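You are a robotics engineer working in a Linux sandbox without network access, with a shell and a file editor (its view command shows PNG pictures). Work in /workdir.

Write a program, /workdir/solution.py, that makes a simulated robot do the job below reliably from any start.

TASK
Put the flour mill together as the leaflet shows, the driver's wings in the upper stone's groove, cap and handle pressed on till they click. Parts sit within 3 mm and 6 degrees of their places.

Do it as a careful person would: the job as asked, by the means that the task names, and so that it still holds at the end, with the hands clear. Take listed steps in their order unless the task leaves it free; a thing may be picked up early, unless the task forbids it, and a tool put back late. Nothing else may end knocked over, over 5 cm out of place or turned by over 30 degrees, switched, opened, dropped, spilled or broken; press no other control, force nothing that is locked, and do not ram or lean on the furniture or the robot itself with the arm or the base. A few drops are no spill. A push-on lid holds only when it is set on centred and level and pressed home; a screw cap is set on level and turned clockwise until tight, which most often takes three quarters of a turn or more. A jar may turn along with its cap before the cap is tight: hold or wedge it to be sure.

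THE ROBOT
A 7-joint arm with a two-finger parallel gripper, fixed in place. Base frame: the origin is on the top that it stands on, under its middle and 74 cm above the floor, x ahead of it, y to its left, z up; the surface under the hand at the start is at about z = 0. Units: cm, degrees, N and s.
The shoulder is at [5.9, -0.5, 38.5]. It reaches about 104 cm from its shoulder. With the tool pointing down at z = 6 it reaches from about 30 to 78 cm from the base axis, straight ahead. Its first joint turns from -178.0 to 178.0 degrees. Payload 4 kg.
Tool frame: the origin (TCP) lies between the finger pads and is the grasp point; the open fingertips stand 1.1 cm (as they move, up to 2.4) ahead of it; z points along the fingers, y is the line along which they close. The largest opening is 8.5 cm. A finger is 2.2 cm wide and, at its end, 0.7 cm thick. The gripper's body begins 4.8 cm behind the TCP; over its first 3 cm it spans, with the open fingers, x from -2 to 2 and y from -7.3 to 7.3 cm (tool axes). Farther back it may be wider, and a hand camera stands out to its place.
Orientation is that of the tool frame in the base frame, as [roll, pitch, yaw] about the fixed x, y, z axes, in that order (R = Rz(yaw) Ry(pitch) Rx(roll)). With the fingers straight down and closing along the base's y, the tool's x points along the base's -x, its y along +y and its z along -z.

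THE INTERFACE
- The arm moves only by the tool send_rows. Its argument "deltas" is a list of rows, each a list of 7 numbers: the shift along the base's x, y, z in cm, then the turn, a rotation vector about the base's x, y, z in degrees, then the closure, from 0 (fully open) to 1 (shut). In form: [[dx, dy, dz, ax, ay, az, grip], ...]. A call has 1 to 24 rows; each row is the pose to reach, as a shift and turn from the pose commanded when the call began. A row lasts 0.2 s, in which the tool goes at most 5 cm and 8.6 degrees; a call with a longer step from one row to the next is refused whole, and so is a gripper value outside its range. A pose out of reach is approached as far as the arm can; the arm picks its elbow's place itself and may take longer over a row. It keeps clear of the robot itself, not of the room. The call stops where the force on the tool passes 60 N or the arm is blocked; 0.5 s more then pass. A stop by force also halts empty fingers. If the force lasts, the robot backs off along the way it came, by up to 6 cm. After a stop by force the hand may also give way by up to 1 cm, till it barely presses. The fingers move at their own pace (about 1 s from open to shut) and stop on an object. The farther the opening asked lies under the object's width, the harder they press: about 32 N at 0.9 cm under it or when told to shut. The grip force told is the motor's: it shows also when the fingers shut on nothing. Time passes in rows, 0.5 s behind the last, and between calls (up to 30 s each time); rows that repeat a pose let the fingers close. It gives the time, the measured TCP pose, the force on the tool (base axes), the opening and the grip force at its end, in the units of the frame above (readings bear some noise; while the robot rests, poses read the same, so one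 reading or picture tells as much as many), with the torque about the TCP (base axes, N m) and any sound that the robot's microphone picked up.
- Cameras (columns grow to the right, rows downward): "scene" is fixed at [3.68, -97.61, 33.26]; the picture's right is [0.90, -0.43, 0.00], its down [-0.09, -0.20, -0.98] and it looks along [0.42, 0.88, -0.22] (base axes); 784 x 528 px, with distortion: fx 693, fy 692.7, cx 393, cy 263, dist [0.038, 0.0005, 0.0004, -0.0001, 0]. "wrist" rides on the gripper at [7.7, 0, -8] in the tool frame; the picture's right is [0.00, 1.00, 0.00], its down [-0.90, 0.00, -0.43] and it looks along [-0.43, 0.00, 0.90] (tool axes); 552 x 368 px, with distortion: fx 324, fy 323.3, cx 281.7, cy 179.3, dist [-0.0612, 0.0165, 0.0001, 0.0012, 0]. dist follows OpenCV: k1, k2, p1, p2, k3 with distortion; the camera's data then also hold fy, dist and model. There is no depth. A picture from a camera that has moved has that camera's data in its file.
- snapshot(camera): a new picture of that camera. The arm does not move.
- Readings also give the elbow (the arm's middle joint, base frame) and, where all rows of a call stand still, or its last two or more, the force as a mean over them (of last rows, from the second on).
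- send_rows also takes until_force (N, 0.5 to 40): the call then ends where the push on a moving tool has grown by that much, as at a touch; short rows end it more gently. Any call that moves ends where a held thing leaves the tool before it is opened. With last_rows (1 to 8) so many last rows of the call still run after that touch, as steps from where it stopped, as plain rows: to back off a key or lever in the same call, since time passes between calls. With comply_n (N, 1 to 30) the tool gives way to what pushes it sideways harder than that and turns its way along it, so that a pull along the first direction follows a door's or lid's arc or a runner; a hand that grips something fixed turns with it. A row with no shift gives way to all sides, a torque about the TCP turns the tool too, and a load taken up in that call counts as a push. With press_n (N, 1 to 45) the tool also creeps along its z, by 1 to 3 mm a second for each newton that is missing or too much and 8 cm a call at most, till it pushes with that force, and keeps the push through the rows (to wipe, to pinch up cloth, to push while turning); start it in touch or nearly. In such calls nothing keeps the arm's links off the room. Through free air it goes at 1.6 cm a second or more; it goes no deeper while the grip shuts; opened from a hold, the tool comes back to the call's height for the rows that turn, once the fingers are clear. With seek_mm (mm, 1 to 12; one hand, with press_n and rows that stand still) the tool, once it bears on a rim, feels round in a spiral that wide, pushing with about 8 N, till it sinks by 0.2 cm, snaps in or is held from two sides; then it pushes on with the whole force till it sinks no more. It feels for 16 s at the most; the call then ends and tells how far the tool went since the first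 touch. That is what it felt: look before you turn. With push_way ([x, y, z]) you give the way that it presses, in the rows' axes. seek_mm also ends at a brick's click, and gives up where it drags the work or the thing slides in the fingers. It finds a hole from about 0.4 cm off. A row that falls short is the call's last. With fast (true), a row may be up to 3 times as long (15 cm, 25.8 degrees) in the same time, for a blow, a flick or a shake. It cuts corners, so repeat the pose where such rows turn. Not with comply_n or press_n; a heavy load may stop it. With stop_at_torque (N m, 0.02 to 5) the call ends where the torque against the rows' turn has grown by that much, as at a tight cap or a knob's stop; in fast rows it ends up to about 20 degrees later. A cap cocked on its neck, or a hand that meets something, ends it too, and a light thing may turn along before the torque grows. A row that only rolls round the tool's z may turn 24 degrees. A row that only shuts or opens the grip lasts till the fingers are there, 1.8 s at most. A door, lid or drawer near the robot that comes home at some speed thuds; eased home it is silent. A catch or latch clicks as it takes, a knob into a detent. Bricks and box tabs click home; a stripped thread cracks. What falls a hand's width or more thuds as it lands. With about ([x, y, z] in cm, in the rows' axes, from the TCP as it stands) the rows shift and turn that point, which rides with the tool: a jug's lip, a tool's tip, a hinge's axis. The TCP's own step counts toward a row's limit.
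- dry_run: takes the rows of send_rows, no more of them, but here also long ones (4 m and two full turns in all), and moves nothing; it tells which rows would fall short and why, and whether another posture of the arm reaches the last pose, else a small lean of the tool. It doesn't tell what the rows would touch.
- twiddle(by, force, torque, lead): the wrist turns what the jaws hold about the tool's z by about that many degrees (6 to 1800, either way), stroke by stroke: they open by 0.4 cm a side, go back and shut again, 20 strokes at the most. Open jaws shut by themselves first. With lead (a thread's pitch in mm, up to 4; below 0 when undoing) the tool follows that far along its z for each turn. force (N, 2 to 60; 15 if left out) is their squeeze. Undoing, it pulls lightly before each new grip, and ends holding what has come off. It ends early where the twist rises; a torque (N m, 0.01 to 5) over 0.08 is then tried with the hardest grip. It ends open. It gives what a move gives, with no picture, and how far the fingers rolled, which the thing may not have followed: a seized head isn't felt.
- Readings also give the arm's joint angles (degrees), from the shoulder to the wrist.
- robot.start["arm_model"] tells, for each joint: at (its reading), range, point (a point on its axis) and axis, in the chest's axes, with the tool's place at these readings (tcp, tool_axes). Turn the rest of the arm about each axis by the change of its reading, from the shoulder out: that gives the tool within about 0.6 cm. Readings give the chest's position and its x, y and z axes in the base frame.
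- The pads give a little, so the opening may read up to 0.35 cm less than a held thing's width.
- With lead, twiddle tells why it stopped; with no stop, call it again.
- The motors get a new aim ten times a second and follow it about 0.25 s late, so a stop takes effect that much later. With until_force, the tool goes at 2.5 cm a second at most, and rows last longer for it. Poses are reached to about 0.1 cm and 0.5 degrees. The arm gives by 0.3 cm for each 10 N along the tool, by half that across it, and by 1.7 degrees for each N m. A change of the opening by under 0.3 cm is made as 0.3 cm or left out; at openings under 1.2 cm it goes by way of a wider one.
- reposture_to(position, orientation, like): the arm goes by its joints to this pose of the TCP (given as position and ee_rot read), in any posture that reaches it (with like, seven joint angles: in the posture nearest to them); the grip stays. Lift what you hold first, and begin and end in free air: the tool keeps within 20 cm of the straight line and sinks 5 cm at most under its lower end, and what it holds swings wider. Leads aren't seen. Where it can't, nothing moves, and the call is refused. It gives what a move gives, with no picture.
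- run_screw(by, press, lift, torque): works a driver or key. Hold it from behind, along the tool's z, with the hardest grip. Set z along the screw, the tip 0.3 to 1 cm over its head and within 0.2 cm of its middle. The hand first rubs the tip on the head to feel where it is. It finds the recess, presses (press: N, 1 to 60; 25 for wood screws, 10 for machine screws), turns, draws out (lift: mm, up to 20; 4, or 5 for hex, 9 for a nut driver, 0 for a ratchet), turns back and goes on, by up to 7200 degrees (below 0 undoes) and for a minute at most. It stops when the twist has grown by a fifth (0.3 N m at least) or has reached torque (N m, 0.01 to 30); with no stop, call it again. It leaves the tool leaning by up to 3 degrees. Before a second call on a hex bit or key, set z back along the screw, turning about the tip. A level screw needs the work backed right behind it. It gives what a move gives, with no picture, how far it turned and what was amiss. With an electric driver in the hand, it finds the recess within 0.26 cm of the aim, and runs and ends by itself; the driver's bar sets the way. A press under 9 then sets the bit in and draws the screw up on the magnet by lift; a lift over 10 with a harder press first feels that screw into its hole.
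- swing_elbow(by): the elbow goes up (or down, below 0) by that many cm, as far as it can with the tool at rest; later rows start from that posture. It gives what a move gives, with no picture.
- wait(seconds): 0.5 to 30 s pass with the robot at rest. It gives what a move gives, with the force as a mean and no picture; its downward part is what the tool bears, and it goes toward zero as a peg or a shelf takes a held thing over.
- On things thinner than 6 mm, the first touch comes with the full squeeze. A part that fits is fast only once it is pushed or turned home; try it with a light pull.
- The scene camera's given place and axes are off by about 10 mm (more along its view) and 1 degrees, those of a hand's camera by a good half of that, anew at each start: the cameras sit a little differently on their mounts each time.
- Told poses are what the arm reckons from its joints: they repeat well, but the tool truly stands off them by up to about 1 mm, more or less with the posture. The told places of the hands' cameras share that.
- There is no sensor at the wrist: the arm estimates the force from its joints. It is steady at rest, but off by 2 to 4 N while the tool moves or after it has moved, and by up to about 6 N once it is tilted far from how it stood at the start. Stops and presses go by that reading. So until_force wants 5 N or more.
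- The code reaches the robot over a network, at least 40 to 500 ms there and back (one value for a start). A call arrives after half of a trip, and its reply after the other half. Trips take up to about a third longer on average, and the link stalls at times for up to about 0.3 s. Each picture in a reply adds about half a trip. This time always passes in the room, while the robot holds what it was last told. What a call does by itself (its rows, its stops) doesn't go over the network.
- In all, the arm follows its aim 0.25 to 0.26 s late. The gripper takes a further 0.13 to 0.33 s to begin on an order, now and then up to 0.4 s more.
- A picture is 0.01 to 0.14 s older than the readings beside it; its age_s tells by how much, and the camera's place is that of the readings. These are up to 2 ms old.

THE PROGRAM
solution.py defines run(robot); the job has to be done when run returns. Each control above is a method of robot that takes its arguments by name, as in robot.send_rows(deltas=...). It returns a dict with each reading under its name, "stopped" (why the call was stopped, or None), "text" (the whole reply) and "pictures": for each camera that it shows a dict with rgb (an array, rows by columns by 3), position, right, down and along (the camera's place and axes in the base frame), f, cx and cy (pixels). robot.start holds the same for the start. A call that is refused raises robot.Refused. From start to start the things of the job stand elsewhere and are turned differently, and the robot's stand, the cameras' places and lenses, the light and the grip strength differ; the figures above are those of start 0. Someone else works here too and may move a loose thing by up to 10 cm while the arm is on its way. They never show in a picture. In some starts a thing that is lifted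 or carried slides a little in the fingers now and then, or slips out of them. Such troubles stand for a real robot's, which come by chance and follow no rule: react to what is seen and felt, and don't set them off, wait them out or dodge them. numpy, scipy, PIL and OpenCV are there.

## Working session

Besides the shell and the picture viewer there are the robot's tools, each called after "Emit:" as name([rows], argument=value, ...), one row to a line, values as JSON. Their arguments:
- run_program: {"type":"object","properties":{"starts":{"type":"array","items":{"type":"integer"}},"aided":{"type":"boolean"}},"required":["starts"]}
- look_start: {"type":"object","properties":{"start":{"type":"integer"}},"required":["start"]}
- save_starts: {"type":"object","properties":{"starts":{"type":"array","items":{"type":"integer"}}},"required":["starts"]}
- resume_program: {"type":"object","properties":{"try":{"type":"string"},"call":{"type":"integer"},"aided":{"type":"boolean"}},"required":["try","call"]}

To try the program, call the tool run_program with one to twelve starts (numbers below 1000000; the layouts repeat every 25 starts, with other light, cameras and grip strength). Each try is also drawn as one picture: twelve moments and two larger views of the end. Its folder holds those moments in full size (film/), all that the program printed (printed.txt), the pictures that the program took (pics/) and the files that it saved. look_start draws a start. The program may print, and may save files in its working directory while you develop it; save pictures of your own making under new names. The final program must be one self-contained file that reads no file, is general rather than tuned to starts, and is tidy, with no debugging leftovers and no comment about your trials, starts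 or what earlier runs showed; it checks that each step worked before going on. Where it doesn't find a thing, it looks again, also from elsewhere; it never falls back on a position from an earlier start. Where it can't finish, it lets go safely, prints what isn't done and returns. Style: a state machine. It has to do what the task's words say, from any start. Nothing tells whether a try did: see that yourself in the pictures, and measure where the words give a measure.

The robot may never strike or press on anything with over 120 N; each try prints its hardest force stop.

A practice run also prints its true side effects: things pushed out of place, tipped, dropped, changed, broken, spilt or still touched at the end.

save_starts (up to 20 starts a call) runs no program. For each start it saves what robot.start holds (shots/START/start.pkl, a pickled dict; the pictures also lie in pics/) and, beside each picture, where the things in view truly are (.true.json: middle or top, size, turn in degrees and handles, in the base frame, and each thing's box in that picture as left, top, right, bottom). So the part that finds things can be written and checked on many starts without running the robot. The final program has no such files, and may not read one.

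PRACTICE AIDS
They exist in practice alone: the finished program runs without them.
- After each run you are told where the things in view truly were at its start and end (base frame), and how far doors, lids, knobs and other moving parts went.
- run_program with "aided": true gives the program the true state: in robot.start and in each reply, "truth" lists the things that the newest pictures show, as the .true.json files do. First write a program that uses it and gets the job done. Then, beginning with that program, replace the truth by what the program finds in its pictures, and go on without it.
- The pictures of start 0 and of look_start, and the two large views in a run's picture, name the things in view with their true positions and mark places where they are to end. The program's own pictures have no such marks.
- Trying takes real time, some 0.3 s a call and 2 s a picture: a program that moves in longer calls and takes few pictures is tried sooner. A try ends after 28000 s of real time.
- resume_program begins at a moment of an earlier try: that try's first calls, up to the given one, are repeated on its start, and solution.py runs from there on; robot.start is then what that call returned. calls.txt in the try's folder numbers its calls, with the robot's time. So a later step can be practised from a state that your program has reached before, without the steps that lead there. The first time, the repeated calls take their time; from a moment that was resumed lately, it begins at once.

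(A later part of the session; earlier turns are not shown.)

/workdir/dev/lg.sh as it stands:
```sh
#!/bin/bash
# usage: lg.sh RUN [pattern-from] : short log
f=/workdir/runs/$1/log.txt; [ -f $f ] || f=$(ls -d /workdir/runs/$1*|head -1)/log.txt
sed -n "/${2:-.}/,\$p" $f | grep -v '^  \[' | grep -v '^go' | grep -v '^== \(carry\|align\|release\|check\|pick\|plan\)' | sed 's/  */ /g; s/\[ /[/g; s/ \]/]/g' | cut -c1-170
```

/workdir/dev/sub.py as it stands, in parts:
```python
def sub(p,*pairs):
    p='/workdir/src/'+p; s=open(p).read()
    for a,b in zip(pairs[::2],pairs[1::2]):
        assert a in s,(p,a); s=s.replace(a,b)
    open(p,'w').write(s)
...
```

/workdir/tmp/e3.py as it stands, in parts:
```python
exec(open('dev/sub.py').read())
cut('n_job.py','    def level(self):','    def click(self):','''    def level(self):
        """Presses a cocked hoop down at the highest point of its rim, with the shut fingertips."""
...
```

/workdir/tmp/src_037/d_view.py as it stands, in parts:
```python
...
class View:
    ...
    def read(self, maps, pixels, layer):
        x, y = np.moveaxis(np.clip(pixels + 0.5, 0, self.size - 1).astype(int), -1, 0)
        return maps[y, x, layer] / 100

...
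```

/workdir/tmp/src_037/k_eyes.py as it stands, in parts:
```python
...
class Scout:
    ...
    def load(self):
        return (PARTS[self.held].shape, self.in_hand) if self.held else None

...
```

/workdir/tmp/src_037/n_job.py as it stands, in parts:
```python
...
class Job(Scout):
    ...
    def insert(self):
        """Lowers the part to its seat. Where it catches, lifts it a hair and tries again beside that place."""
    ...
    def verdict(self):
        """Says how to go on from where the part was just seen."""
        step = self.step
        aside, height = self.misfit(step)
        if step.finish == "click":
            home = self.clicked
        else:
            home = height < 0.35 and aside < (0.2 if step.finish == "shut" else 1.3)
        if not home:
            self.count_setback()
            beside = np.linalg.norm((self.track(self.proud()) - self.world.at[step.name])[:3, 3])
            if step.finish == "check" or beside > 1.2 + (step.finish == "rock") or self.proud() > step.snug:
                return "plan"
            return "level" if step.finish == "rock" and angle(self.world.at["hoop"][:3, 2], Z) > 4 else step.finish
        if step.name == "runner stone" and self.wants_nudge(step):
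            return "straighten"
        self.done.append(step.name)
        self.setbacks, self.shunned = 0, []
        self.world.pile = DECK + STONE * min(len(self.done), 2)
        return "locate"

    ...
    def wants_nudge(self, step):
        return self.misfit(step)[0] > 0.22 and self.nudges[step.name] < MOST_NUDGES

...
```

```bash
cd /workdir && python - <<'E'
import sys; sys.path.insert(0,'dev')
from sub import *
sub('n_job.py','if step.name == "runner stone" and self.wants_nudge(step):','if step.name in ("runner stone", "hoop") and self.wants_nudge(step):')
E
dev/build.sh 7 "('037_start18',513)"; cat src/i_plan.py
```

```text
lint done


# ----------------------------------------------------------------------------
# Planning grips, viewpoints and routes
# ----------------------------------------------------------------------------

Grip = namedtuple("Grip", "cost tool width centre")
Hold = namedtuple("Hold", "cost at tool opening way")
NO_HOLD = Hold(math.inf, None, None, None, None)
REGRIP = 7.0


@lru_cache(None)
def grips_of(part):
    """The ways to hold a part. Each tool pose is in the part's frame."""
    grips = []
    for frame, width, cost, tilts, depths in part.pinches:
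        for tilt, side in product(tilts, (0, 180)):
            for depth, shallow in depths:
                tool = frame @ turn(y=tilt) @ turn(z=side) @ DOWN @ shift(z=depth - fingertip(width))
                hand = np.r_[finger_boxes(width + 0.6), BODY_BOXES]
                if cloud_gap(tool, hand, part.shape.cloud) > 0.02:
                    grips.append(Grip(cost + shallow, tool, width, frame[:3, 3]))
    return grips


def kinship(grip, other):
    """1 for much the same grip, a half for the same with the hand turned round, else 0."""
    along, across = (angle(grip.tool[:3, axis], other.tool[:3, axis]) for axis in (2, 1))
    return (along < 15) * ((across < 15) + 0.5 * (across > 165))


def effort(tool):
    tilt = angle(tool[:3, 2], -Z)
    return math.inf if tilt > 72 else strain(tool) + (tilt / 40) ** 2


def way_up(tool):
    """Upward, in the plane of the pads."""
    return unit(Z - tool[:3, 1] * tool[2, 1])


def best_hold(world, part, grip, poses, cloud, rise):
    """The best way to use a grip on a part at one of several poses. The open hand comes and goes from above,
    or, where no rise is needed, along the fingers."""
    best = NO_HOLD
    for cost, k in sorted((effort(at @ grip.tool), k) for k, at in enumerate(poses)):
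        if cost >= best.cost:
            break
        at, tool = poses[k], poses[k] @ grip.tool
        shut = world.room(tool, grip.width, cloud)
        if shut < 0.05 or abs(tool[2, 1]) > 0.8:
            continue
        around = np.vstack([cloud, apply(at, part.shape.cloud)])
        ways = [(way_up(tool), 0.0)] + [(-tool[:3, 2], 1.0)] * (not rise and angle(way_up(tool), -tool[:3, 2]) > 15)
        for (way, dearer), slack in product(ways, (2.0, 1.3, 0.8)):
            above = [pose(way * height) @ tool for height in np.arange(0, max(rise, 5) + 2, 2.0)]
            if cost + dearer >= best.cost or math.isinf(strain(above[-1])):
                continue
            opening, gap = min(grip.width + slack, FULL_OPENING), shut
            for stage in above:
                gap = min(gap, world.room(stage, opening, around)) if gap >= 0.05 else gap
            total = cost + dearer + (max(0.6 - gap, 0) / 0.28) ** 2
            if gap >= 0.05 and total < best.cost:
                best = Hold(total, at, tool, opening, way)
    return best


class Site:
    """A place where a part lies or is to be put. Its holds are worked out as they are asked for."""

    def __init__(self, world, part, at, cloud, rise=0.0):
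        self.world, self.part, self.at, self.rise = world, part, at, rise
        self.cloud = cloud[np.linalg.norm(cloud - at[:3, 3], axis=1) < 48]
        self.poses = [at @ same for same in part.turns]
        self.holds = {}
        self.least = np.array([min(effort(p @ grip.tool) for p in self.poses) for grip in grips_of(part)])

    def hold(self, k):
        if k not in self.holds:
            self.holds[k] = best_hold(self.world, self.part, grips_of(self.part)[k], self.poses, self.cloud, self.rise)
        return self.holds[k]


def best_move(source, target, shunned=(), limit=math.inf):
    """The cheapest grip that serves at both sites: its cost, the grip and the two holds."""
    grips = grips_of(source.part)
    extra = np.array([grip.cost + sum(2.0 * kinship(grip, old) for old in shunned) for grip in grips])
    least = source.least + target.least + extra
    best = (limit, None, None, None)
    for k in np.argsort(least):
        if least[k] >= best[0]:
            break
        if source.hold(k).cost + target.least[k] + extra[k] < best[0]:
            total = source.hold(k).cost + target.hold(k).cost + extra[k]
            if total < best[0]:
                best = (total, grips[k], source.hold(k), target.hold(k))
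    return best


def parking_place(world, name, without):
    """A clear, flat place within easy reach for a part to be set down."""
    size, arms = PARTS[name].shape.radius + 1.5, SQUARES - SHOULDER_AT[:2]
    level = world.floor(SQUARES, size) == world.floor(SQUARES, -size)
    free = np.minimum(world.free_plan(*without), world.table).ravel()
    awkward = (0.4 * np.abs(np.linalg.norm(arms, axis=1) - 48)
               + 0.3 * np.maximum(np.abs(np.degrees(np.arctan2(arms[:, 1], arms[:, 0]))) - 55, 0))
    worth = (np.minimum(free, size + 8) - awkward - 0.15 * np.linalg.norm(SQUARES - world.at[name][:2, 3], axis=1)
             - 99 * (free < size) - 99 * ~level)
    spot = SQUARES[worth.argmax()]
    return shift(*spot, world.floor(spot[None])[0])


def parking_sites(world, name, place, cloud, rests):
    """Sites at a place: in the rests given, and in the one that the part is in now."""
    part, at = PARTS[name], world.at[name]
    present = max(part.rests, key=lambda rest: max((rest @ same)[2, :3] @ at[2, :3] for same in part.turns))
    return [Site(world, part, place @ turn(z=yaw) @ rest, cloud)
            for rest in rests + [present] * all(rest is not present for rest in rests)
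            for yaw in range(0, 360 if abs(rest[2, 2]) < 0.9 else part.period or 1, 45)]


def regrip_stops(world, name, target, cloud):
    """Sites where a part can be set down on its way, each with the cost of going on from there to the target."""
    part, place = PARTS[name], parking_place(world, name, [name])
    steady = [rest for rest in part.rests if rest[2, 2] > -0.5]
    stops = [stop for stop in parking_sites(world, name, place, cloud, steady)
             if name != "spindle" or stop.at[2, 2] < 0.5]
    onward = [best_move(stop, target)[0] + REGRIP for stop in stops]
    for k, lean in product(range(len(stops)), part.leans):
        if stops[k].at[2, 2] > 0.9:
            stops.append(Site(world, part, stops[k].at @ inverse(part.rests[0]) @ lean, cloud))
            onward.append(onward[k])
    for k in 2 * [k for k, cost in enumerate(onward) if cost > 2 * REGRIP + 4]:
        for j in np.argsort(onward)[:24]:
            after = onward[j] + REGRIP
            if after < onward[k]:
                onward[k] = best_move(stops[k], stops[j], (), onward[k] - after)[0] + after
    return sorted(zip(onward, stops), key=score_of)


def plan_move(world, name, seat, rise, shunned):
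    """The next move of a part toward its seat, by way of regrips if need be: grip, holds, and if it parks."""
    part, cloud = PARTS[name], world.cloud(name)
    source, target = Site(world, part, world.at[name], cloud), Site(world, part, seat, cloud, rise)
    cost, *move = best_move(source, target, shunned)
    parks = False
    if cost > REGRIP + 4:
        for onward, stop in regrip_stops(world, name, target, cloud):
            if onward < cost:
                first, *option = best_move(source, stop, shunned, cost - onward)
                if option[0] is not None:
                    cost, move, parks = first + onward, option, True
    return None if math.isinf(cost) else (*move, parks)


def plan_aside(world, name):
    """A move that takes a part out of the way, in the form that plan_move gives."""
    cloud = world.cloud(name)
    source = Site(world, PARTS[name], world.at[name], cloud)
    stops = parking_sites(world, name, parking_place(world, name, []), cloud, [])
    cost, *move = min((best_move(source, stop) for stop in stops), key=score_of)
    return None if math.isinf(cost) else (*move, True)


def viewpoints(mount, target, distance, slant, others, spin):
    """Tool poses that aim the camera at a target, best first: at ease, at the slant, and unlike the other eyes."""
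    options = []
    for lean, out, roll in product(range(-45, 46, 15), range(-60, 46, 15), range(-135, 136, 15)):
        if math.hypot(lean, out) <= 62:
            tool = turn(z=heading(target - SHOULDER_AT)) @ turn(lean, out) @ turn(z=roll) @ DOWN
            camera = tool @ mount
            tool[:3, 3] = target - camera[:3, 3] - camera[:3, 2] * distance
            alike = sum(max(0.0, 1 - angle(camera[:3, 2], target - eye) / 42) for eye in others)
            cost = (strain(tool) + ((angle(camera[:3, 2], -Z) - slant) / 15) ** 2 + 5 * alike
                    + abs(roll - spin) / 250 + (math.hypot(lean, out) / 30) ** 2)
            if cost < 12:
                options.append((cost, tool))
    return sorted(options, key=lambda option: option[0])


def leg(a, b, bulge=0.0, pace=1.5, begin=0.0, piece=1.0):
    """Poses along a piece of the way from one stance to another, starting and ending gently."""
    span = b - a
    length = math.hypot(math.radians(span[0]) * max(a[1], b[1]), abs(span[1]) + 2 * abs(bulge), span[2])
    turning = np.linalg.norm(span[3:5]) + abs(span[5]) + abs(span[0])
    count = math.ceil(1.6 * piece * max(length / pace, turning / min(7.0, 4 * pace)))
    shares = begin + piece * (1 - np.cos(np.arange(1, count + 1) * math.pi / max(count, 1))) / 2
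    return [within_reach(from_stance(a + span * s + np.array([0, bulge * math.sin(math.pi * s), 0, 0, 0, 0])))
            for s in shares]


def route(world, a, b, opening, cloud, held):
    """The lowest clear way between two stances: up, over and down, as (from, to, bulge) legs. None if there is none."""
    def clear(poses, need):
        return all(passable(tool) and world.room(tool, opening, cloud, held) >= need(tool)
                   for tool in poses[::4] + poses[2::4] + poses[1::2])

    first, last = within_reach(from_stance(a)), within_reach(from_stance(b))
    gaps = [min(world.room(tool, opening, cloud, held) - 0.15, 0.8) for tool in (first, last)]

    def in_passing(tool):
        grown = (gap + 0.25 * np.linalg.norm(tool[:3, 3] - end[:3, 3]) for gap, end in zip(gaps, (first, last)))
        return min(2.0, *grown)

    if clear(leg(a, b), in_passing):
        return [(a, b, 0.0)]
    for height in np.arange(min(a[2], b[2]) + 3, 58, 3.0):
        up, over = a.copy(), b.copy()
        up[2], over[2] = max(a[2], height), max(b[2], height)
        for bulge in (0.0, 7.0, -7.0):
            if (clear(leg(up, over, bulge), in_passing) and clear(leg(a, up), lambda tool: gaps[0])
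                    and clear(leg(over, b), lambda tool: gaps[1])):
                return [(a, up, 0.0), (up, over, bulge), (over, b, 0.0)]
    return None


def low_start(world, a, b, opening, cloud, held):
    """Legs that take a load as far toward a higher stance as it can go close over the table."""
    best, legs = 0.0, []
    for rise in np.arange(0, min(b[2] - a[2] - 4, 7), 1.5):
        up, over, share = a.copy(), b.copy(), 0.0
        up[2] = over[2] = a[2] + rise
        for further in np.linspace(0, 1, 31)[1:]:
            tool = within_reach(from_stance(up + (over - up) * further))
            if not passable(tool) or world.room(tool, opening, cloud, held) < min(1.0 + 12 * further, 2.4):
                break
            share = further
        if share - 0.05 * rise > max(best, 0.15):
            best, legs = share - 0.05 * rise, [(a, up, 0.0), (up, up + (over - up) * share, 0.0)]
    return legs
```

Emit:
resume_program(try="037_start18", call=513, aided=true)

```text
start 18: the program ran to its end; ended at 1820 s after 134 calls; force stops 0; side effects: none; picture: runs/038_start18/film.png
truly, at the start (base frame, cm): flour mill housing middle [53.4, 10.2, 3.5], turned 127.0 degrees; bed stone middle [75.0, 0.2, 2.1], turned 140.0 degrees; runner stone middle [85.5, -11.5, 2.1], turned -77.0 degrees; wooden hoop middle [75.2, -24.7, 3.7], turned 22.0 degrees; flour drawer middle [69.2, -10.7, 2.9], turned -55.0 degrees; spindle middle [23.0, 25.1, 8.8], turned 135.0 degrees; winged driver middle [52.2, 31.3, 2.2], turned 138.0 degrees; short spring middle [47.7, 39.8, 1.6], turned -74.0 degrees; hopper middle [32.7, 21.1, 3.3], turned -39.0 degrees; bearing bar middle [43.9, 29.8, 1.9], turned -33.0 degrees; mill crank middle [29.1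, 36.5, 2.5], turned -25.0 degrees; crank handle middle [39.2, 38.5, 3.3], turned 135.0 degrees; spindle cap middle [42.5, 44.1, 1.0], turned 46.0 degrees; flour mill leaflet middle [35.6, -11.1, 13.3], turned 135.0 degrees; millstone board middle [74.8, -10.8, 0.5], turned 140.0 degrees; hopper board middle [35.0, 28.6, 1.9], turned 135.0 degrees
truly, at the end (base frame, cm): flour mill housing middle [53.4, 10.2, 3.5], turned 127.0 degrees; bed stone middle [52.5, 9.5, 7.3], turned 42.0 degrees; runner stone middle [52.1, 9.7, 9.5], turned 139.0 degrees; wooden hoop middle [52.4, 9.7, 8.9], turned 111.0 degrees; flour drawer middle [69.2, -10.7, 2.9], turned -55.0 degrees; spindle middle [52.5, 9.3, 11.8], turned 140.0 degrees; winged driver middle [52.5, 9.3, 11.0], turned 139.0 degrees; short spring middle [52.5, 9.3, 13.8], turned 28.0 degrees; hopper middle [52.4, 9.7, 13.3], turned -74.0 degrees; bearing bar middle [43.9, 29.8, 1.9], turned -33.0 degrees; mill crank middle [29.1, 36.5, 2.5], turned -25.0 degrees; crank handle middle [39.2, 38.5, 3.3], turned 135.0 degrees; spindle cap middle [42.5, 44.1, 1.0], turned 46.0 degrees; hopper board middle [35.0, 28.6, 1.9], turned 135.0 degrees; flour mill leaflet middle [35.6, -11.1, 13.3], turned 135.0 degrees; millstone board middle [74.8, -10.8, 0.5], turned 140.0 degrees
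```

```bash
cd /workdir && dev/lg.sh 038_start18 | head -50; echo; dev/lg.sh 036_start18 | sed -n '/measure runner/,/measure hoop/p' | grep -v '^before\|^gripped\|^plan'
```

```text
mill [0.42] at [53.56 10.24 3.5] yaw 126.8 tilt 0.0 ERR [0.16 0.04 -0.] y-0.2 t0
spindle [0.04 -0.05 3.92 0.58 -0.92 -79.9] at [52.64 9.42 11.72] yaw 46.9 tilt 1.0 ERR [0.14 0.02 -0.08] y-1.1 t-0
check 0.38 [0.28 0.16] at [52.4 9.72 9.01] yaw 141.9 tilt 0.4 ERR [0.2 0.02 0.11] y0.0 t0
== straighten hoop
plan 3.2 [0.71 5.47 7.15] 2.15 [13.42 42.01 13.42 -19.74 1.89 83.4] 2.74
before pick [0.39] [-0.01 0.01 -0.02 0.03 0.06 -0.]
gripped 0.67 0.74 [0.09 0.07 -0.06]
held 0.32 [0.05 0.01 -0.02 0.08 -0.48 0.5] at [52.38 9.76 8.97] yaw 97.1 tilt 0.5 ERR [0.18 0.06 0.07] y0.0 t1
nudged [0.15 -0.28 -0. -0. 0. 0.] [-5. 1.6 2.3] None
mill [0.42] at [53.71 10.24 3.5] yaw 126.8 tilt 0.0 ERR [0.31 0.04 -0.] y-0.2 t0
spindle [0.04 -0.05 3.92 0.64 -0.73 -78.79] at [52.79 9.46 11.71] yaw 48.0 tilt 0.9 ERR [0.19 0.06 -0.09] y-1.0 t-0
check 0.39 [0.31 0.04] at [52.55 9.75 8.9] yaw 141.6 tilt 0.4 ERR [0.25 0.05 -0.] y0.0 t0
== straighten hoop
plan 3.2 [-0.36 5.47 7.24] 2.83 [17.16 50.61 13.42 -6.8 -7.83 139.49] 1.54
before pick [0.34] [-0.12 0.01 -0.01 0.1 0.02 0.05]
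gripped 0.7 0.74 [-0.05 0.05 -0.01]
held 0.31 [-0.01 -0. 0.02 0.3 0.33 -0.31] at [52.4 9.72 8.91] yaw -23.5 tilt 0.2 ERR [0.1 0.02 0.01] y0.0 t0
nudged [0.3 -0.24 -0. -0. 0. -0.] [-5.3 3. 1.7] None
mill [0.43] at [53.66 10.3 3.5] yaw 126.8 tilt 0.0 ERR [0.26 0.1 -0.] y-0.2 t0
spindle [0.04 -0.05 3.91 0.51 -1.13 -78.54] at [52.72 9.46 11.7] yaw 48.3 tilt 1.1 ERR [0.22 0.16 -0.1] y-1.7 t-1
check 0.38 [0.28 0.1] at [52.51 9.77 8.82] yaw 141.7 tilt 0.3 ERR [0.21 0.07 -0.08] y0.0 t0
== straighten hoop
plan 3.2 [-0.36 5.47 7.24] 2.85 [16.07 51.61 13.37 -8.23 -6.07 125.59] 1.54
before pick [0.3] [-0.05 -0.05 0.04 -0.05 0. -0.02]
gripped 0.67 0.74 [-0.07 0.01 0.03]
held 0.31 [-0.01 -0.01 0.02 0.31 0.28 -0.63] at [52.42 9.73 8.89] yaw -38.8 tilt 0.1 ERR [0.12 0.03 -0.01] y0.0 t0
nudged [0.23 -0.19 0. -0. 0. -0.] [-3.7 3.4 3.7] None
mill [0.42] at [53.63 10.36 3.49] yaw 126.9 tilt 0.0 ERR [0.23 0.16 -0.01] y-0.1 t0
spindle [0.04 -0.05 3.89 0.21 -1.92 -77.96] at [52.65 9.42 11.68] yaw 48.9 tilt 1.8 ERR [0.15 0.12 -0.12] y-1.1 t-0
check 0.39 [0.2 0.13] at [52.51 9.74 8.8] yaw 141.6 tilt 0.3 ERR [0.11 0.04 -0.1] y0.0 t0
== locate hoop
measure hopper 0.64 at [32.82 21.15 3.27] yaw -3.1 tilt 0.0 ERR [0.12 0.05 -0.03] y0.0 t0
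plan 1.2 [0.25 4.78 5.79] 0.06 [46.25 34.45 6.76 0.76 9.97 -4.38] 2.44 0.47 [17.25 48.48 16.78 1.8 9.82 -10.4] 1.74 False
before pick [0.53] [-0.06 -0.09 0.04 -0.12 0. 0.01]
gripped 0.37 0.44 [0.01 0. -0.02]
held 0.49 [0. -0.05 0.01 2.17 1.17 -1.04] at [52.34 9.83 25.] yaw 5.8 tilt 2.5 ERR [0.14 0.03 0.1] y0.0 t-1
held 0.57 [0.01 -0.01 -0. 0.08 0.09 -0.07] at [52.48 9.82 23.22] yaw 6.8 tilt 0.3 ERR [0.08 0.02 0.02] y0.0 t0
guide [0.41] [-0.07 -0.06 0. 0. -0. 0.] at [52.44 9.68 8.8] yaw 141.6 tilt 0.3 ERR [0.04 -0.02 -0.1] y0.0 t0
== insert hopper
 descend False 0.0 [0. 0. 0. 0. 0. 0.] [-0.8 0.7 -0.4] 0
mill [0.39] at [53.57 10.28 3.49] yaw 126.8 tilt 0.0 ERR [0.17 0.08 -0.01] y-0.2 t0
spindle [0.04 -0.05 3.91 0.57 -1.65 -77.34] at [52.64 9.37 11.7] yaw 49.4 tilt 1.6 ERR [0.14 0.07 -0.1] y-0.6 t-0
check 0.61 [0.21 0.03] at [52.48 9.72 13.31] yaw 6.7 tilt 0.2 ERR [0.08 0.02 0.01] y0.0 t0
== locate hopper

measure runner stone 0.53 at [85.69 -11.57 2.09] yaw 102.7 tilt 0.0 ERR [0.19 -0.07 -0.01] y-0.3 t0
held 0.39 [0.03 0.02 0.03 -0.38 0.51 -0.42] at [52.63 9.45 12.85] yaw -53.4 tilt 0.8 ERR [0.13 0.05 0.05] y-0.4 t-0
held 0.48 [0.01 0.01 0. -0.03 0.09 -0.13] at [52.59 9.5 10.88] yaw -53.5 tilt 0.2 ERR [0.19 -0. 0.08] y-0.5 t0
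guide [0.54] [0.01 0.01 -0. -0.01 -0. 0.06] at [53.61 10.2 3.51] yaw 126.8 tilt 0.0 ERR [0.21 0. 0.01] y-0.2 t0
== insert runner stone
 descend False -0.0 [0. 0. 0. 0. 0. 0.] [-1.6 -0.8 -2.1] 0
mill [0.46] at [53.63 10.23 3.51] yaw 126.8 tilt 0.0 ERR [0.23 0.03 0.01] y-0.2 t0
check 0.58 [0.04 0.05] at [52.63 9.5 9.54] yaw -53.4 tilt 0.2 ERR [0.23 -0. 0.04] y-0.4 t0
== locate runner stone
measure spindle 0.45 at [23.14 25.27 8.72] yaw -129.0 tilt 0.1 ERR [0.14 0.17 -0.08] y6.0 t0
held 0.31 [0.02 -0.04 -0.04 0.08 -0.05 -2.] at [52.65 9.44 21.68] yaw 35.1 tilt 0.1 ERR [0.25 0.14 0.08] y-1.9 t0
held 0.34 [-0. -0. -0. 0.1 0. -0.98] at [52.61 9.45 19.7] yaw 35.5 tilt 0.2 ERR [0.21 0.15 0.1] y-3.5 t0
guide [0.35] [0.02 0. -0. 0. -0. -0.03] at [53.66 10.23 3.51] yaw 126.7 tilt 0.0 ERR [0.26 0.03 0.01] y-0.3 t0
== insert spindle
 descend False 0.03 [0. 0. 0. 0. 0. 0.] [-0.3 0.3 1.4] 0
mill [0.45] at [53.66 10.24 3.51] yaw 126.8 tilt 0.0 ERR [0.26 0.04 0.01] y-0.2 t0
spindle [0.01 0.01 3.92 0.22 -0.16 -88.34] at [52.66 9.47 11.73] yaw 38.5 tilt 0.2 ERR [0.26 0.07 -0.07] y-1.5 t0
check 0.38 [0.06 0.08] at [52.65 9.49 11.73] yaw 37.9 tilt 0.0 ERR [0.25 0.09 -0.07] y-2.1 t0
== locate spindle
measure driver 0.66 at [52.34 31.31 2.21] yaw 137.1 tilt 0.0 ERR [0.14 0.01 0.01] y-0.9 t0
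held 0.49 [-0.04 -0.01 0.02 -0.35 -0.19 0.23] at [52.67 9.43 24.16] yaw 128.9 tilt 0.3 ERR [0.17 0.03 0.06] y-0.1 t0
held 0.56 [-0.01 0. -0. 0.01 -0.33 -0.11] at [52.7 9.45 22.12] yaw 128.3 tilt 0.5 ERR [0.2 0.05 0.02] y-0.7 t1
guide [0.39] [-0.04 -0.02 0. 0.04 -0.11 -0.13] at [52.64 9.46 11.73] yaw 38.4 tilt 0.2 ERR [0.24 0.06 -0.07] y-1.6 t0
== insert driver
 descend False -0.01 [0. 0. 0. 0. 0. 0.] [-1.5 -0.2 2.9] 0
mill [0.44] at [53.62 10.23 3.51] yaw 126.8 tilt 0.0 ERR [0.22 0.03 0.01] y-0.2 t0
spindle [0.01 0.02 3.93 -0.3 0.52 -88.69] at [52.56 9.54 11.73] yaw 38.2 tilt 0.5 ERR [0.16 0.04 -0.07] y-0.8 t1
check 0.4 [0.08 0.03] at [52.6 9.53 11.] yaw 127.3 tilt 0.3 ERR [0.2 0.03 -0.] y0.3 t0
== locate driver
measure spring 0.57 at [47.83 39.92 1.36] yaw 0.5 tilt 0.0 ERR [0.13 0.12 -0.24] y0.0 t0
held 0.41 [0.03 -0.01 0.02 -0.13 0.09 -0.01] at [52.52 9.56 24.49] yaw 128.5 tilt 0.2 ERR [0.12 -0.04 -0.21] y0.0 t0
held 0.46 [0.05 -0.02 0.01 -0.53 -0.66 -0.05] at [52.57 9.57 22.49] yaw 128.4 tilt 0.9 ERR [0.17 -0.03 -0.21] y0.0 t1
guide [0.26] [0.01 0.01 0. -0.03 0.03 -0.] at [52.56 9.55 11.73] yaw 38.2 tilt 0.6 ERR [0.16 0.05 -0.07] y-0.8 t1
== insert spring
 descend False -0.29 [0. 0. 0. 0. 0. 0.] [0.4 0.9 0.2] 0
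mill [0.45] at [53.64 10.3 3.5] yaw 127.0 tilt 0.0 ERR [0.24 0.1 0.] y-0.0 t0
spindle [0.01 0.02 3.9 -0.33 0.57 -88.34] at [52.58 9.62 11.71] yaw 38.6 tilt 0.6 ERR [0.18 0.12 -0.09] y0.6 t-0
check 0.43 [0.24 0.12] at [52.57 9.76 13.87] yaw 127.4 tilt 2.1 ERR [0.17 0.06 0.07] y0.0 t2
== locate spring
measure hoop 0.57 at [75.37 -24.79 3.74] yaw -2.0 tilt 0.0 ERR [0.17 -0.09 0.04] y0.0 t0
```

```bash
cd /workdir && cat > dev/t54.py <<'E'
# last true pose of each part relative to the housing, from the aided runs' snapshots
import pickle,glob,sys,numpy as np,re
for d in sorted(sum([glob.glob(f'runs/{r}_start*') for r in sys.argv[1:]],[]),key=lambda s:(s[:8],int(s.split('start')[1]))):
    T={}
    fs=sorted(glob.glob(d+'/ck*.pkl'))
    if not fs: continue
    T=pickle.load(open(fs[-1],'rb'))[4] if False else None
    class U(pickle.Unpickler):
        def find_class(s,m,n):
            try: return super().find_class(m,n)
            except Exception: return type(n,(),{'__new__':lambda c,*a:object.__new__(c)})
    T=U(open(fs[-1],'rb')).load()[4]
    if not T: continue
    h=T['flour mill housing']; a=np.radians(h['yaw']); R=np.array([[np.cos(a),-np.sin(a)],[np.sin(a),np.cos(a)]])
    s=d[5:]+' '+open(d+'/printed.txt').read()[-30:].strip()[:8]
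    for n,k,p,c in [('bed','bed stone',0,(0,0)),('run','runner stone',180,(0,0)),('sp','spindle',90,(0,0)),('dr','winged driver',180,(0,0)),('spr','short spring',0,(0,0)),('hoop','wooden hoop',0,(0,0)),('hop','hopper',0,(0,0)),('bar','bearing bar',180,(0,0))]:
        t=T[k]; l=R.T@(np.array(t['centre'][:2])-h['centre'][:2])+(0,-1.25)
        s+=f" |{n} {np.linalg.norm(l):.2f}"+(f" {((t['yaw']-h['yaw'])+p/2)%p-p/2:+.0f}" if p else '')
    print(s)
E
python dev/t54.py 031 036
```

```text
031_start0 The mill |bed 0.11 |run 0.17 +1 |sp 0.11 +0 |dr 0.11 +1 |spr 0.09 |hoop 0.11 |hop 0.11 |bar 0.09 +0
031_start1 The mill |bed 0.11 |run 0.18 +1 |sp 0.04 +0 |dr 0.04 +0 |spr 0.11 |hoop 0.14 |hop 0.17 |bar 0.04 +0
031_start2 The mill |bed 0.13 |run 0.16 +1 |sp 0.05 +0 |dr 0.05 +0 |spr 0.14 |hoop 0.09 |hop 0.14 |bar 0.13 +0
031_start3 The mill |bed 0.09 |run 0.12 -1 |sp 0.09 -1 |dr 0.09 -1 |spr 0.09 |hoop 0.02 |hop 0.12 |bar 0.14 +1
031_start4 The mill |bed 0.07 |run 0.05 +0 |sp 0.05 +0 |dr 0.05 +0 |spr 0.08 |hoop 0.05 |hop 0.07 |bar 0.07 +1
031_start5 The mill |bed 0.05 |run 0.31 +0 |sp 0.05 -1 |dr 0.10 +0 |spr 0.05 |hoop 0.17 |hop 0.17 |bar 0.10 +1
031_start6 The mill |bed 0.02 |run 0.23 +0 |sp 0.02 -1 |dr 0.12 +0 |spr 0.14 |hoop 0.23 |hop 0.14 |bar 0.02 +1
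031_start7 r, crank |bed 0.09 |run 0.09 +0 |sp 0.09 +2 |dr 0.10 +0 |spr 0.10 |hoop 43.43 |hop 22.20 |bar 22.42 +7
031_start8 The mill |bed 0.15 |run 0.15 +0 |sp 0.05 -2 |dr 0.05 +0 |spr 0.19 |hoop 0.15 |hop 0.19 |bar 0.05 +1
031_start9 The mill |bed 0.05 |run 0.05 +1 |sp 0.15 +1 |dr 0.14 +1 |spr 0.15 |hoop 0.05 |hop 0.19 |bar 0.05 -1
031_start11 The mill |bed 0.02 |run 0.02 +1 |sp 0.02 -1 |dr 0.02 +0 |spr 0.02 |hoop 0.02 |hop 0.09 |bar 0.09 +0
031_start12 The mill |bed 0.15 |run 0.38 +2 |sp 0.05 +1 |dr 0.05 +1 |spr 0.10 |hoop 0.24 |hop 0.10 |bar 0.05 +0
036_start1 The mill |bed 0.06 |run 0.13 +1 |sp 0.06 -2 |dr 0.06 +1 |spr 0.18 |hoop 0.18 |hop 0.18 |bar 0.06 +0
036_start13 The mill |bed 0.05 |run 0.13 +0 |sp 0.05 -1 |dr 0.05 +0 |spr 0.13 |hoop 0.13 |hop 0.13 |bar 0.12 +0
036_start16 The mill |bed 0.05 |run 0.05 +0 |sp 0.05 -1 |dr 0.05 +0 |spr 0.14 |hoop 0.05 |hop 0.05 |bar 0.05 +0
036_start18 it has b |bed 0.18 |run 0.40 +20 |sp 0.27 +20 |dr 0.18 +20 |spr 0.27 |hoop 0.47 |hop 22.89 |bar 22.06 +20
036_start19 indle: i |bed 0.12 |run 0.12 +1 |sp 35.41 +11 |dr 19.64 +2 |spr 28.64 |hoop 38.35 |hop 22.05 |bar 20.01 +47
036_start24 The mill |bed 0.11 |run 0.18 +1 |sp 0.11 +0 |dr 0.11 +0 |spr 0.11 |hoop 0.11 |hop 0.25 |bar 0.11 +0
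036_start32 The mill |bed 0.09 |run 0.05 -1 |sp 0.09 -2 |dr 0.09 -1 |spr 0.09 |hoop 0.10 |hop 0.10 |bar 0.10 +0
036_start39 The mill |bed 0.15 |run 0.22 +1 |sp 0.15 +1 |dr 0.15 +1 |spr 0.15 |hoop 0.19 |hop 0.19 |bar 0.15 +0
036_start44 The mill |bed 0.10 |run 0.12 +1 |sp 0.10 +0 |dr 0.10 +1 |spr 0.10 |hoop 0.12 |hop 0.20 |bar 0.21 +0
036_start48 The mill |bed 0.09 |run 0.20 -1 |sp 0.12 -1 |dr 0.12 -1 |spr 0.09 |hoop 0.12 |hop 0.20 |bar 0.20 +0
036_start50 The mill |bed 0.11 |run 0.19 +0 |sp 0.11 +0 |dr 0.11 +0 |spr 0.20 |hoop 0.09 |hop 0.09 |bar 0.07 -1
036_start58 The mill |bed 0.13 |run 0.17 +0 |sp 0.05 +0 |dr 0.05 +0 |spr 0.05 |hoop 0.10 |hop 0.05 |bar 0.05 +1
```

```bash
cd /workdir && cat > dev/t55.py <<'E'
# true offsets of runner/hoop/bed/driver (housing frame) at the checkpoints before and after the hoop
import pickle,glob,sys,numpy as np,re
class U(pickle.Unpickler):
    def find_class(s,m,n):
        try: return super().find_class(m,n)
        except Exception: return type(n,(),{'__new__':lambda c,*a:object.__new__(c)})
np.set_printoptions(precision=2,suppress=True,sign='+',floatmode='fixed')
def loc(T,k):
    h=T['flour mill housing']; a=np.radians(h['yaw']); R=np.array([[np.cos(a),-np.sin(a)],[np.sin(a),np.cos(a)]])
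    return R.T@(np.array(T[k]['centre'][:2])-h['centre'][:2])+(0,-1.25)
for d in sorted(sum([glob.glob(f'runs/{r}_start*') for r in sys.argv[1:]],[]),key=lambda s:(s[:8],int(s.split('start')[1]))):
    pre=post=end=None
    for f in sorted(glob.glob(d+'/ck*.pkl')):
        st,j,w,a,T=U(open(f,'rb')).load()
        if not T: break
        if len(j['done'])==5 and pre is None: pre=T
        if len(j['done'])==6 and post is None: post=T
        end=T
    if post: print(d[5:].ljust(12),'pre run',loc(pre,'runner stone'),'post run',loc(post,'runner stone'),'hoop',loc(post,'wooden hoop'),'bed',loc(post,'bed stone'),'drv',loc(post,'winged driver'),'end run',loc(end,'runner stone'),'hoop',loc(end,'wooden hoop'))
E
python dev/t55.py 028 029 031 036; python - <<'E'
import json
t=json.load(open('/workdir/shots/0/pics/000_scene.true.json')) if __import__('os').path.exists('/workdir/shots/0/pics/000_scene.true.json') else None
import glob
f=glob.glob('/workdir/shots/0/**/*.true.json',recursive=True); print(f)
t=json.load(open(f[0]))
for x in (t if isinstance(t,list) else t.get('things',t)):
    if 'stone' in x['name'] or 'hoop' in x['name']: print(x)
E
```

```text
028_start0   pre run [-0.06 -0.05] post run [-0.06 -0.05] hoop [-0.06 -0.05] bed [+0.01 +0.03] drv [+0.09 -0.03] end run [-0.06 -0.05] hoop [-0.06 -0.05]
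028_start1   pre run [+0.03 +0.03] post run [+0.36 +0.27] hoop [+0.24 +0.12] bed [+0.03 +0.03] drv [+0.02 +0.17] end run [+0.30 +0.20] hoop [+0.24 +0.12]
028_start2   pre run [+0.00 -0.19] post run [+0.22 -0.13] hoop [+0.15 -0.06] bed [+0.09 +0.02] drv [+0.15 -0.06] end run [+0.22 -0.13] hoop [+0.15 -0.06]
028_start5   pre run [+0.04 +0.02] post run [+0.04 +0.02] hoop [-0.03 -0.05] bed [+0.04 +0.02] drv [+0.04 +0.02] end run [-0.03 -0.05] hoop [-0.03 -0.05]
028_start10  pre run [+0.12 +0.03] post run [+0.12 +0.03] hoop [+0.12 +0.03] bed [+0.05 -0.05] drv [-0.02 +0.02] end run [+0.12 +0.03] hoop [+0.12 +0.03]
029_start1   pre run [+0.02 +0.17] post run [+0.08 +0.25] hoop [+0.02 +0.17] bed [-0.05 +0.09] drv [+0.02 +0.17] end run [+0.08 +0.25] hoop [+0.02 +0.17]
029_start4   pre run [+0.00 +0.10] post run [-0.07 +0.16] hoop [-0.07 +0.02] bed [+0.01 -0.05] drv [-0.07 +0.16] end run [-0.07 +0.02] hoop [-0.07 +0.02]
029_start9   pre run [-0.07 +0.03] post run [-0.00 +0.10] hoop [-0.01 -0.05] bed [+0.07 +0.02] drv [-0.07 +0.03] end run [-0.00 +0.10] hoop [-0.01 -0.05]
029_start11  pre run [-0.07 -0.05] post run [+0.07 -0.05] hoop [+0.07 -0.05] bed [+0.00 +0.02] drv [+0.07 -0.05] end run [+0.07 -0.05] hoop [+0.07 -0.05]
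031_start0   pre run [-0.06 -0.05] post run [-0.04 -0.19] hoop [+0.02 -0.11] bed [+0.02 -0.11] drv [-0.04 -0.19] end run [-0.12 -0.12] hoop [+0.02 -0.11]
031_start1   pre run [+0.04 -0.11] post run [+0.09 +0.11] hoop [+0.09 +0.11] bed [-0.05 +0.09] drv [-0.05 +0.09] end run [+0.17 +0.04] hoop [+0.09 +0.11]
031_start2   pre run [-0.06 -0.11] post run [+0.16 +0.09] hoop [+0.09 +0.02] bed [-0.06 -0.11] drv [+0.09 +0.02] end run [+0.15 -0.06] hoop [+0.09 +0.02]
031_start3   pre run [-0.07 -0.05] post run [+0.00 +0.02] hoop [+0.00 +0.02] bed [-0.07 -0.05] drv [+0.07 +0.09] end run [+0.00 -0.12] hoop [+0.00 +0.02]
031_start4   pre run [+0.01 -0.05] post run [+0.01 -0.05] hoop [+0.01 -0.05] bed [-0.07 +0.02] drv [+0.01 -0.05] end run [+0.01 -0.05] hoop [+0.01 -0.05]
031_start5   pre run [-0.10 +0.03] post run [-0.24 +0.03] hoop [-0.17 -0.04] bed [-0.03 -0.05] drv [-0.17 -0.04] end run [-0.31 -0.04] hoop [-0.17 -0.04]
031_start6   pre run [-0.07 -0.05] post run [-0.21 +0.23] hoop [-0.21 +0.09] bed [-0.00 +0.02] drv [-0.14 +0.16] end run [-0.21 +0.09] hoop [-0.21 +0.09]
031_start8   pre run [-0.10 -0.11] post run [-0.03 -0.05] hoop [-0.10 -0.11] bed [-0.10 -0.11] drv [-0.10 +0.03] end run [-0.10 -0.11] hoop [-0.10 -0.11]
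031_start9   pre run [-0.15 -0.04] post run [-0.01 -0.05] hoop [-0.01 -0.05] bed [-0.01 -0.05] drv [-0.01 -0.05] end run [-0.01 -0.05] hoop [-0.01 -0.05]
031_start11  pre run [+0.00 +0.02] post run [+0.00 +0.02] hoop [+0.00 +0.02] bed [+0.00 +0.02] drv [+0.00 +0.02] end run [+0.00 +0.02] hoop [+0.00 +0.02]
031_start12  pre run [+0.02 +0.10] post run [+0.37 +0.18] hoop [+0.24 +0.03] bed [+0.10 -0.11] drv [+0.17 +0.10] end run [+0.38 +0.04] hoop [+0.24 +0.03]
036_start1   pre run [+0.09 +0.11] post run [+0.08 +0.25] hoop [+0.09 +0.11] bed [-0.03 -0.05] drv [+0.02 +0.17] end run [+0.13 -0.04] hoop [+0.04 +0.17]
036_start13  pre run [-0.03 -0.05] post run [+0.04 -0.12] hoop [+0.04 -0.12] bed [-0.03 -0.05] drv [+0.04 -0.12] end run [+0.04 -0.12] hoop [+0.04 -0.12]
036_start16  pre run [+0.01 -0.05] post run [+0.01 -0.05] hoop [+0.01 -0.05] bed [+0.01 -0.05] drv [-0.06 -0.12] end run [+0.01 -0.05] hoop [+0.01 -0.05]
036_start24  pre run [+0.00 -0.05] post run [-0.10 -0.15] hoop [-0.10 -0.05] bed [-0.10 +0.05] drv [-0.10 -0.15] end run [-0.10 -0.15] hoop [-0.10 -0.05]
036_start32  pre run [-0.02 +0.10] post run [+0.04 +0.17] hoop [-0.02 +0.10] bed [-0.09 +0.02] drv [-0.02 +0.10] end run [-0.01 -0.05] hoop [-0.02 +0.10]
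036_start39  pre run [-0.03 -0.05] post run [+0.11 -0.19] hoop [-0.03 -0.19] bed [-0.10 -0.11] drv [+0.04 -0.12] end run [+0.11 -0.19] hoop [-0.03 -0.19]
036_start44  pre run [+0.02 -0.12] post run [+0.02 -0.12] hoop [+0.02 -0.12] bed [+0.09 -0.05] drv [+0.09 -0.05] end run [+0.02 -0.12] hoop [+0.02 -0.12]
036_start48  pre run [-0.07 -0.05] post run [-0.07 -0.19] hoop [-0.00 -0.12] bed [+0.07 -0.05] drv [-0.00 -0.12] end run [-0.07 -0.19] hoop [-0.00 -0.12]
036_start50  pre run [+0.10 -0.17] post run [+0.15 +0.05] hoop [+0.09 -0.03] bed [+0.02 -0.11] drv [+0.15 +0.05] end run [+0.16 -0.10] hoop [+0.09 -0.03]
036_start58  pre run [-0.03 -0.05] post run [-0.17 +0.10] hoop [-0.10 +0.03] bed [+0.04 -0.12] drv [-0.10 +0.03] end run [-0.17 -0.04] hoop [-0.10 +0.03]
['/workdir/shots/0/pics/000_wrist.true.json', '/workdir/shots/0/pics/000_scene.true.json']
{'name': 'bed stone', 'centre': [39.0, -34.7, 2.1], 'size': [10.0, 10.0, 2.2], 'yaw': 135.0, 'tilt': 0, 'foot_top_z': [1.0, 3.2]}
{'name': 'runner stone', 'centre': [29.1, -43.5, 2.1], 'size': [10.0, 10.0, 2.2], 'yaw': 49.0, 'tilt': 0, 'foot_top_z': [1.0, 3.2]}
{'name': 'wooden hoop', 'centre': [15.0, -24.5, 3.4], 'size': [11.7, 11.7, 5.4], 'yaw': -156.0, 'tilt': 7, 'foot_top_z': [-0.2, 7.0]}
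```

```bash
cd /workdir && cat dev/off.py dev/t53.py; cat src/e_fit.py; sed -n 1,110p src/g_find.py
```

```text
import sys; sys.path.insert(0,'dev')
exec(open('dev/lib.py').read())
class R: pass
def state(run,n):
    ck=max(int(f[-8:-4]) for f in glob.glob(f'runs/{run}/ck*') if int(f[-8:-4])<n)
    return pickle.load(open(f'runs/{run}/ck{ck:04d}.pkl','rb'))
def V(run,n):
    st,d,w,a,T=state(run,n)
    D=pickle.load(open(f'runs/{run}/s{n:04d}.pkl','rb')); c=D['pictures']['wrist']; v=View(c,campose(c)@inverse(a['told_mount']),d['mount'],d['table']); v.hand=(hand_shape(D['grip_width']),v.tool); v.screens=[v.hand]; v.truth={t['name']:t for t in D.get('truth') or []}; return v
def terr(name,at,v):
    t=v.truth.get(TN[name]); c=apply(at,PARTS[name].shape.middle)
    return 'no truth' if not t else f"{(c-t['centre']).round(2)} y{wrap(heading(at[:,0])-t['yaw'],PARTS[name].period or 1):.1f} tilt {angle(at[:3,2],Z):.1f}/{t['tilt']}"
def fixw(w):
    if 'fittings' in w['at']: f=w['at'].pop('fittings'); w['at'].update(socket=f,peg=f)
    return w
def world_of(run,n):
    st,d,w,a,T=state(run,n); W=World(); W.__dict__.update(fixw(w)); return W,d,T
def survey_of(run):
    fs=sorted(glob.glob(f'runs/{run}/ck*')); st,d,w,a,T=pickle.load(open(fs[1],'rb')); n1=int(fs[1][-8:-4]); vs=[]
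    for f in sorted(glob.glob(f'runs/{run}/s0*.pkl')):
        if int(f[-8:-4])>n1: break
        D=pickle.load(open(f,'rb')); c=D['pictures']['wrist']; v=View(c,campose(c)@inverse(a['told_mount']),d['mount'],d['table']); v.hand=(hand_shape(D['grip_width']),v.tool); v.screens=[v.hand]; vs.append(v)
    W=World(); W.__dict__.update(fixw(w)); S=Scout.__new__(Scout); S.world=W; S.held=None; S.passed_over=(); S.mount=d['mount']; S.table=d['table']
    class F: truth=T; log=sys.stdout; n=0
    REC[0]=F; return S,vs,T
def truth_of(n):
    T={}
    for k in (n,n%25,n%25+25):
        for f in glob.glob(f'shots/{k}/pics/*.true.json'):
            d=json.load(open(f)); d=d if isinstance(d,list) else d['things']
            for t in d: T.setdefault(t['name'],t)
    return T
def first_views(run,count=6):
    st,d,w,a,T=state(run,1); vs=[]
    for f in sorted(glob.glob(f'runs/{run}/s0*.pkl'))[:count]:
        D=pickle.load(open(f,'rb')); c=D['pictures']['wrist']; v=View(c,campose(c)@inverse(a['told_mount']),a['told_mount'],None); v.hand=(hand_shape(D['grip_width']),v.tool); v.screens=[v.hand]; vs.append(v)
    t=table_colour(vs)
    for v in vs: v.table=t
    return vs
def true_pose(name,T):
    t=T[TN[name]]; return pose(t['centre'])@turn(z=t['yaw'])@pose(-PARTS[name].shape.middle)
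def snaps(run,n,count):
    return [k for k in sorted(int(f[-8:-4]) for f in glob.glob(f'runs/{run}/s0*.pkl')+glob.glob(f'runs/{run}/s1*.pkl')) if k>n][:count]
def scout(run,n):
    W,d,T=world_of(run,n); S=Scout.__new__(Scout); S.world=W; S.held=None; S.passed_over=d['passed_over']; S.mount=d['mount']; S.table=d['table']
    class F: truth=dict(T); log=open('/dev/null','w'); n=0
    REC[0]=F; return S
# see_placed on all hoop checks
exec(open('dev/off.py').read()); exec(open('src/n_job.py').read())
for d in sorted(glob.glob('runs/03[16]_*'))[int(sys.argv[1])::2]:
    L=open(d+'/log.txt').read().split('\n'); run=d[5:]; c=0
    for i,l in enumerate(L):
        if l=='== check hoop' and c<3:
            c+=1; ns=[]
            for j in range(i+1,len(L)):
                if L[j].startswith('check '): break
                if L[j].endswith('snap'): ns.append(int(L[j].split(']')[0].strip(' [')))
            W,dd,T=world_of(run,ns[0]); J=Job.__new__(Job); J.world=W; J.step=STEPS[5]; J.parking=False; J.turned=dd['turned']; J.held=None
            views=J.screened([V(run,k) for k in ns[:3]],'hoop'); t0=time.time()
            sc,at=J.see_placed(views,W.at['hoop']); print(run,ns[-1],round(sc,2),terr('hoop',at,views[-1]),f'{time.time()-t0:.0f}s')


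def leeway(shifts, turns, axes=np.eye(3)):
    """The weight of a belief that a pose is right to within these spreads along and about the axes."""
    frame = np.kron(np.eye(2), axes[:3, :3])
    return frame @ np.diag(np.r_[shifts * np.ones(3), turns * np.ones(3)] ** -2.0) @ frame.T


def evidence(shape, at, view, spread):
    """The edge points of a shape in a view: places, normals, pulls and weights."""
    points, ways, _, _ = outline(shape, at, view)
    if len(points) < 4:
        return None
    pixels, normals = across(view, points, ways)
    speckle = max(5, round(0.35 * view.scale(points[0]))) if shape.stuff[0] in (GRANITE, SANDSTONE, COIL) else 2
    pull, trust = pulls(view, pixels, normals, spread, speckle)
    return points, normals, pull, trust / (1 + (pull / spread) ** 2) / (spread * (1 + len(points) / 25))


def fit(shape, at, views, belief, spreads=(4, 3, 3, 2, 2, 1.5, 1.5, 1, 1), about=None, expected=None):
    """Draws a pose onto the edges in the views. Gives it, and the weight that the views gave it."""
    about = shape.middle if about is None else about
    expected = at if expected is None else expected
    for spread in spreads:
        centre = apply(at, about)
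        seen, push = np.zeros((6, 6)), belief @ change(at @ pose(about), expected @ pose(about))
        for view in views:
            found = evidence(shape, at, view, spread)
            if found:
                points, normals, pull, weight = found
                rows = slopes(view, points, normals, centre)
                seen += rows.T @ (rows * weight[:, None])
                push += rows.T @ (weight * pull * 1.3)
        at = nudged(at, np.linalg.solve(belief + seen, push), centre)
    return at, seen


def calibrate(things, views, mount, spreads):
    """Fits the camera's place on the hand together with upright things that it saw from several sides."""
    poses, first = [at for _, at in things], mount
    on_hand, standing = leeway(1.5, 1.5), leeway((5, 5, 0.02), (0.1, 0.1, 10))
    for spread in spreads:
        weights = block_diag(on_hand, *[standing] * len(poses))
        push = weights @ np.concatenate([change(mount, first)]
                                        + [change(now, at) for now, (_, at) in zip(poses, things)])
        for view in views:
            view.mounted(mount)
            for k, (shape, _) in enumerate(things):
                found = evidence(shape, poses[k], view, spread)
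                if found:
                    points, normals, pull, weight = found
                    rows = np.zeros((len(points), len(push)))
                    rows[:, :6] = -slopes(view, points, normals, view.eye) @ np.kron(np.eye(2), view.tool[:3, :3])
                    rows[:, 6 * k + 6:6 * k + 12] = slopes(view, points, normals, poses[k][:3, 3])
                    weights += rows.T @ (rows * weight[:, None])
                    push += rows.T @ (weight * pull * 1.3)
        steps = np.linalg.solve(weights, push).reshape(-1, 6)
        mount = nudged(mount, steps[0])
        poses = [nudged(at, step) for at, step in zip(poses, steps[1:])]
    return mount, poses


# ----------------------------------------------------------------------------
# Finding things in pictures
# ----------------------------------------------------------------------------

PLAN = np.stack(np.meshgrid(np.arange(-40.0, 121), np.arange(-100.0, 101), indexing="ij"), -1)
SQUARES = PLAN.reshape(-1, 2)
STILL = np.zeros((1, 3))
FOUND, SURE = 0.36, 0.47


def score_of(guess):
    return guess[0]


def leading(guesses, count):
    return sorted(guesses, key=score_of, reverse=True)[:count]


def lattice(reach, step, axes=(X, Y)):
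    """Shifts within a disc."""
    ticks = np.arange(-(reach // step), reach // step + 1) * step
    return np.array([a * axes[0] + b * axes[1] for a in ticks for b in ticks if math.hypot(a, b) <= reach + 1e-6])


def likeness(shape, at, views, moves=STILL, slack=0.0):
    """From 0 to 1, for each shift of the pose: how well the views bear out the shape's edges and colours."""
    total, count = np.zeros(len(moves)), 0.3
    for view in views:
        scale = view.scale(apply(at, shape.middle))
        points, ways, faces, contour = outline(shape, at, view, max(3.0, scale * shape.radius / 11))
        if len(points) < 6:
            continue
        pixels, normals = across(view, points, ways)
        inward = view.pixels(points + 0.05 * unit(apply(at, shape.centres[faces]) - points)) - pixels
        inward = normals * np.sign((inward * normals).sum(1))[:, None]
        drift = view.pixels(points[:, None] + np.eye(3) * 0.5) - view.pixels(points[:, None] - np.eye(3) * 0.5)
        moved = pixels + np.tensordot(moves, drift, (1, 1))
        blur = max(1.0, 0.6 * slack * scale)
        edge = np.maximum.reduce([view.read(view.edges, moved + inward * k, bearings(normals))
                                  for k in np.linspace(-blur, blur, 3 if blur < 2.5 else 5)])
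        stuff = shape.stuff[faces]
        deep = 1.6 + blur + 0.15 * scale * (shape.stuff[0] == COIL)
        colour = (view.read(view.materials, moved + inward * deep, stuff)
                  - view.read(view.materials, moved - inward * deep, stuff) * contour)
        weights = np.bincount(stuff)[stuff] ** -0.5
        shown = view.open_to(apply(at, shape.specks)).mean()
        total += shown * np.where(stuff == MIRROR, edge * 0.8, (edge + colour) / 2) @ weights / weights.sum()
        count += shown
    return total / count


def stays(shape, at, views, reach, least):
    """Whether the views bear out a pose, and none beside it clearly better."""
    moves = np.r_[lattice(0.25, 0.2), lattice(reach, reach / 33)]
    scores = likeness(shape, at, views, moves)
    return scores[np.linalg.norm(moves, axis=1) < 0.3].max() >= max(least, scores.max() - 0.08)


def plan_map(stuff, heights, views):
    """For each square of the plan, how like a material it looks at its height."""
    points = np.c_[SQUARES, np.zeros(len(SQUARES)) + heights]
    total, count = np.zeros(len(points)), np.full(len(points), 0.2)
    for view in views:
        seen = view.open_to(points)
        total[seen] += view.read(view.materials, view.pixels(points[seen]), stuff)
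        count[seen] += 1
    return (total / count).reshape(PLAN.shape[:2])


def table_top(views):
    """For each square of the plan, how far inside the table's edge it lies, as far as the views show."""
    wooden = cv2.morphologyEx((plan_map(TIMBER, 0, views) > 0.6).astype(np.uint8), cv2.MORPH_OPEN, np.ones((5, 5)))
    _, labels, sizes, _ = cv2.connectedComponentsWithStats(wooden)
    top = np.zeros_like(wooden)
    if len(sizes) > 1:
        largest = labels == 1 + sizes[1:, cv2.CC_STAT_AREA].argmax()
        cv2.fillConvexPoly(top, cv2.convexHull(cv2.findNonZero(largest.astype(np.uint8))), 1)
    return cv2.distanceTransform(top, cv2.DIST_L2, 3)


def likely_spots(part, amount, free, allowed, count):
    """The places on the plan round which the amount of a part's material lies as it would round the part."""
    shape = part.shape
    size = math.ceil(shape.radius + 3)
    distance = np.hypot(*np.mgrid[-size:size + 1, -size:size + 1])
    radii = np.linalg.norm(part.sprawl[:, :2], axis=1)
    body = np.exp(-(distance[..., None] - radii) ** 2).sum(-1) / np.maximum(distance, 1)
    around = distance <= size
    amount = cv2.morphologyEx(amount, cv2.MORPH_TOPHAT, (distance <= size - 1).astype(np.uint8)) * free
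    patch = cv2.filter2D(amount, -1, body / body.sum() - around / around.sum()) * allowed
    spots = []
    while len(spots) < count and patch.max() > 0.01:
        spots.append(SQUARES[patch.argmax()])
        patch[np.linalg.norm(PLAN - spots[-1], axis=2) < max(3.0, 0.7 * shape.radius)] = 0
    return spots


def clearest(views, shape, at, count):
    """The views that show the most of a shape, and largest."""
    points = apply(at, shape.specks)
    worth = [view.open_to(points).mean() ** 2 / np.linalg.norm(view.eye - points.mean(0)) for view in views]
    return [views[k] for k in np.argsort(worth)[::-1][:count] if worth[k] > 0]


def search(part, spots, views, floor, reach, propped=False, hints=()):
    """The best match for a part that lies or is propped near a spot, or is as hinted: its merit and pose."""
    shape = part.shape
    coarse = max(1.0, shape.radius / 7)
```

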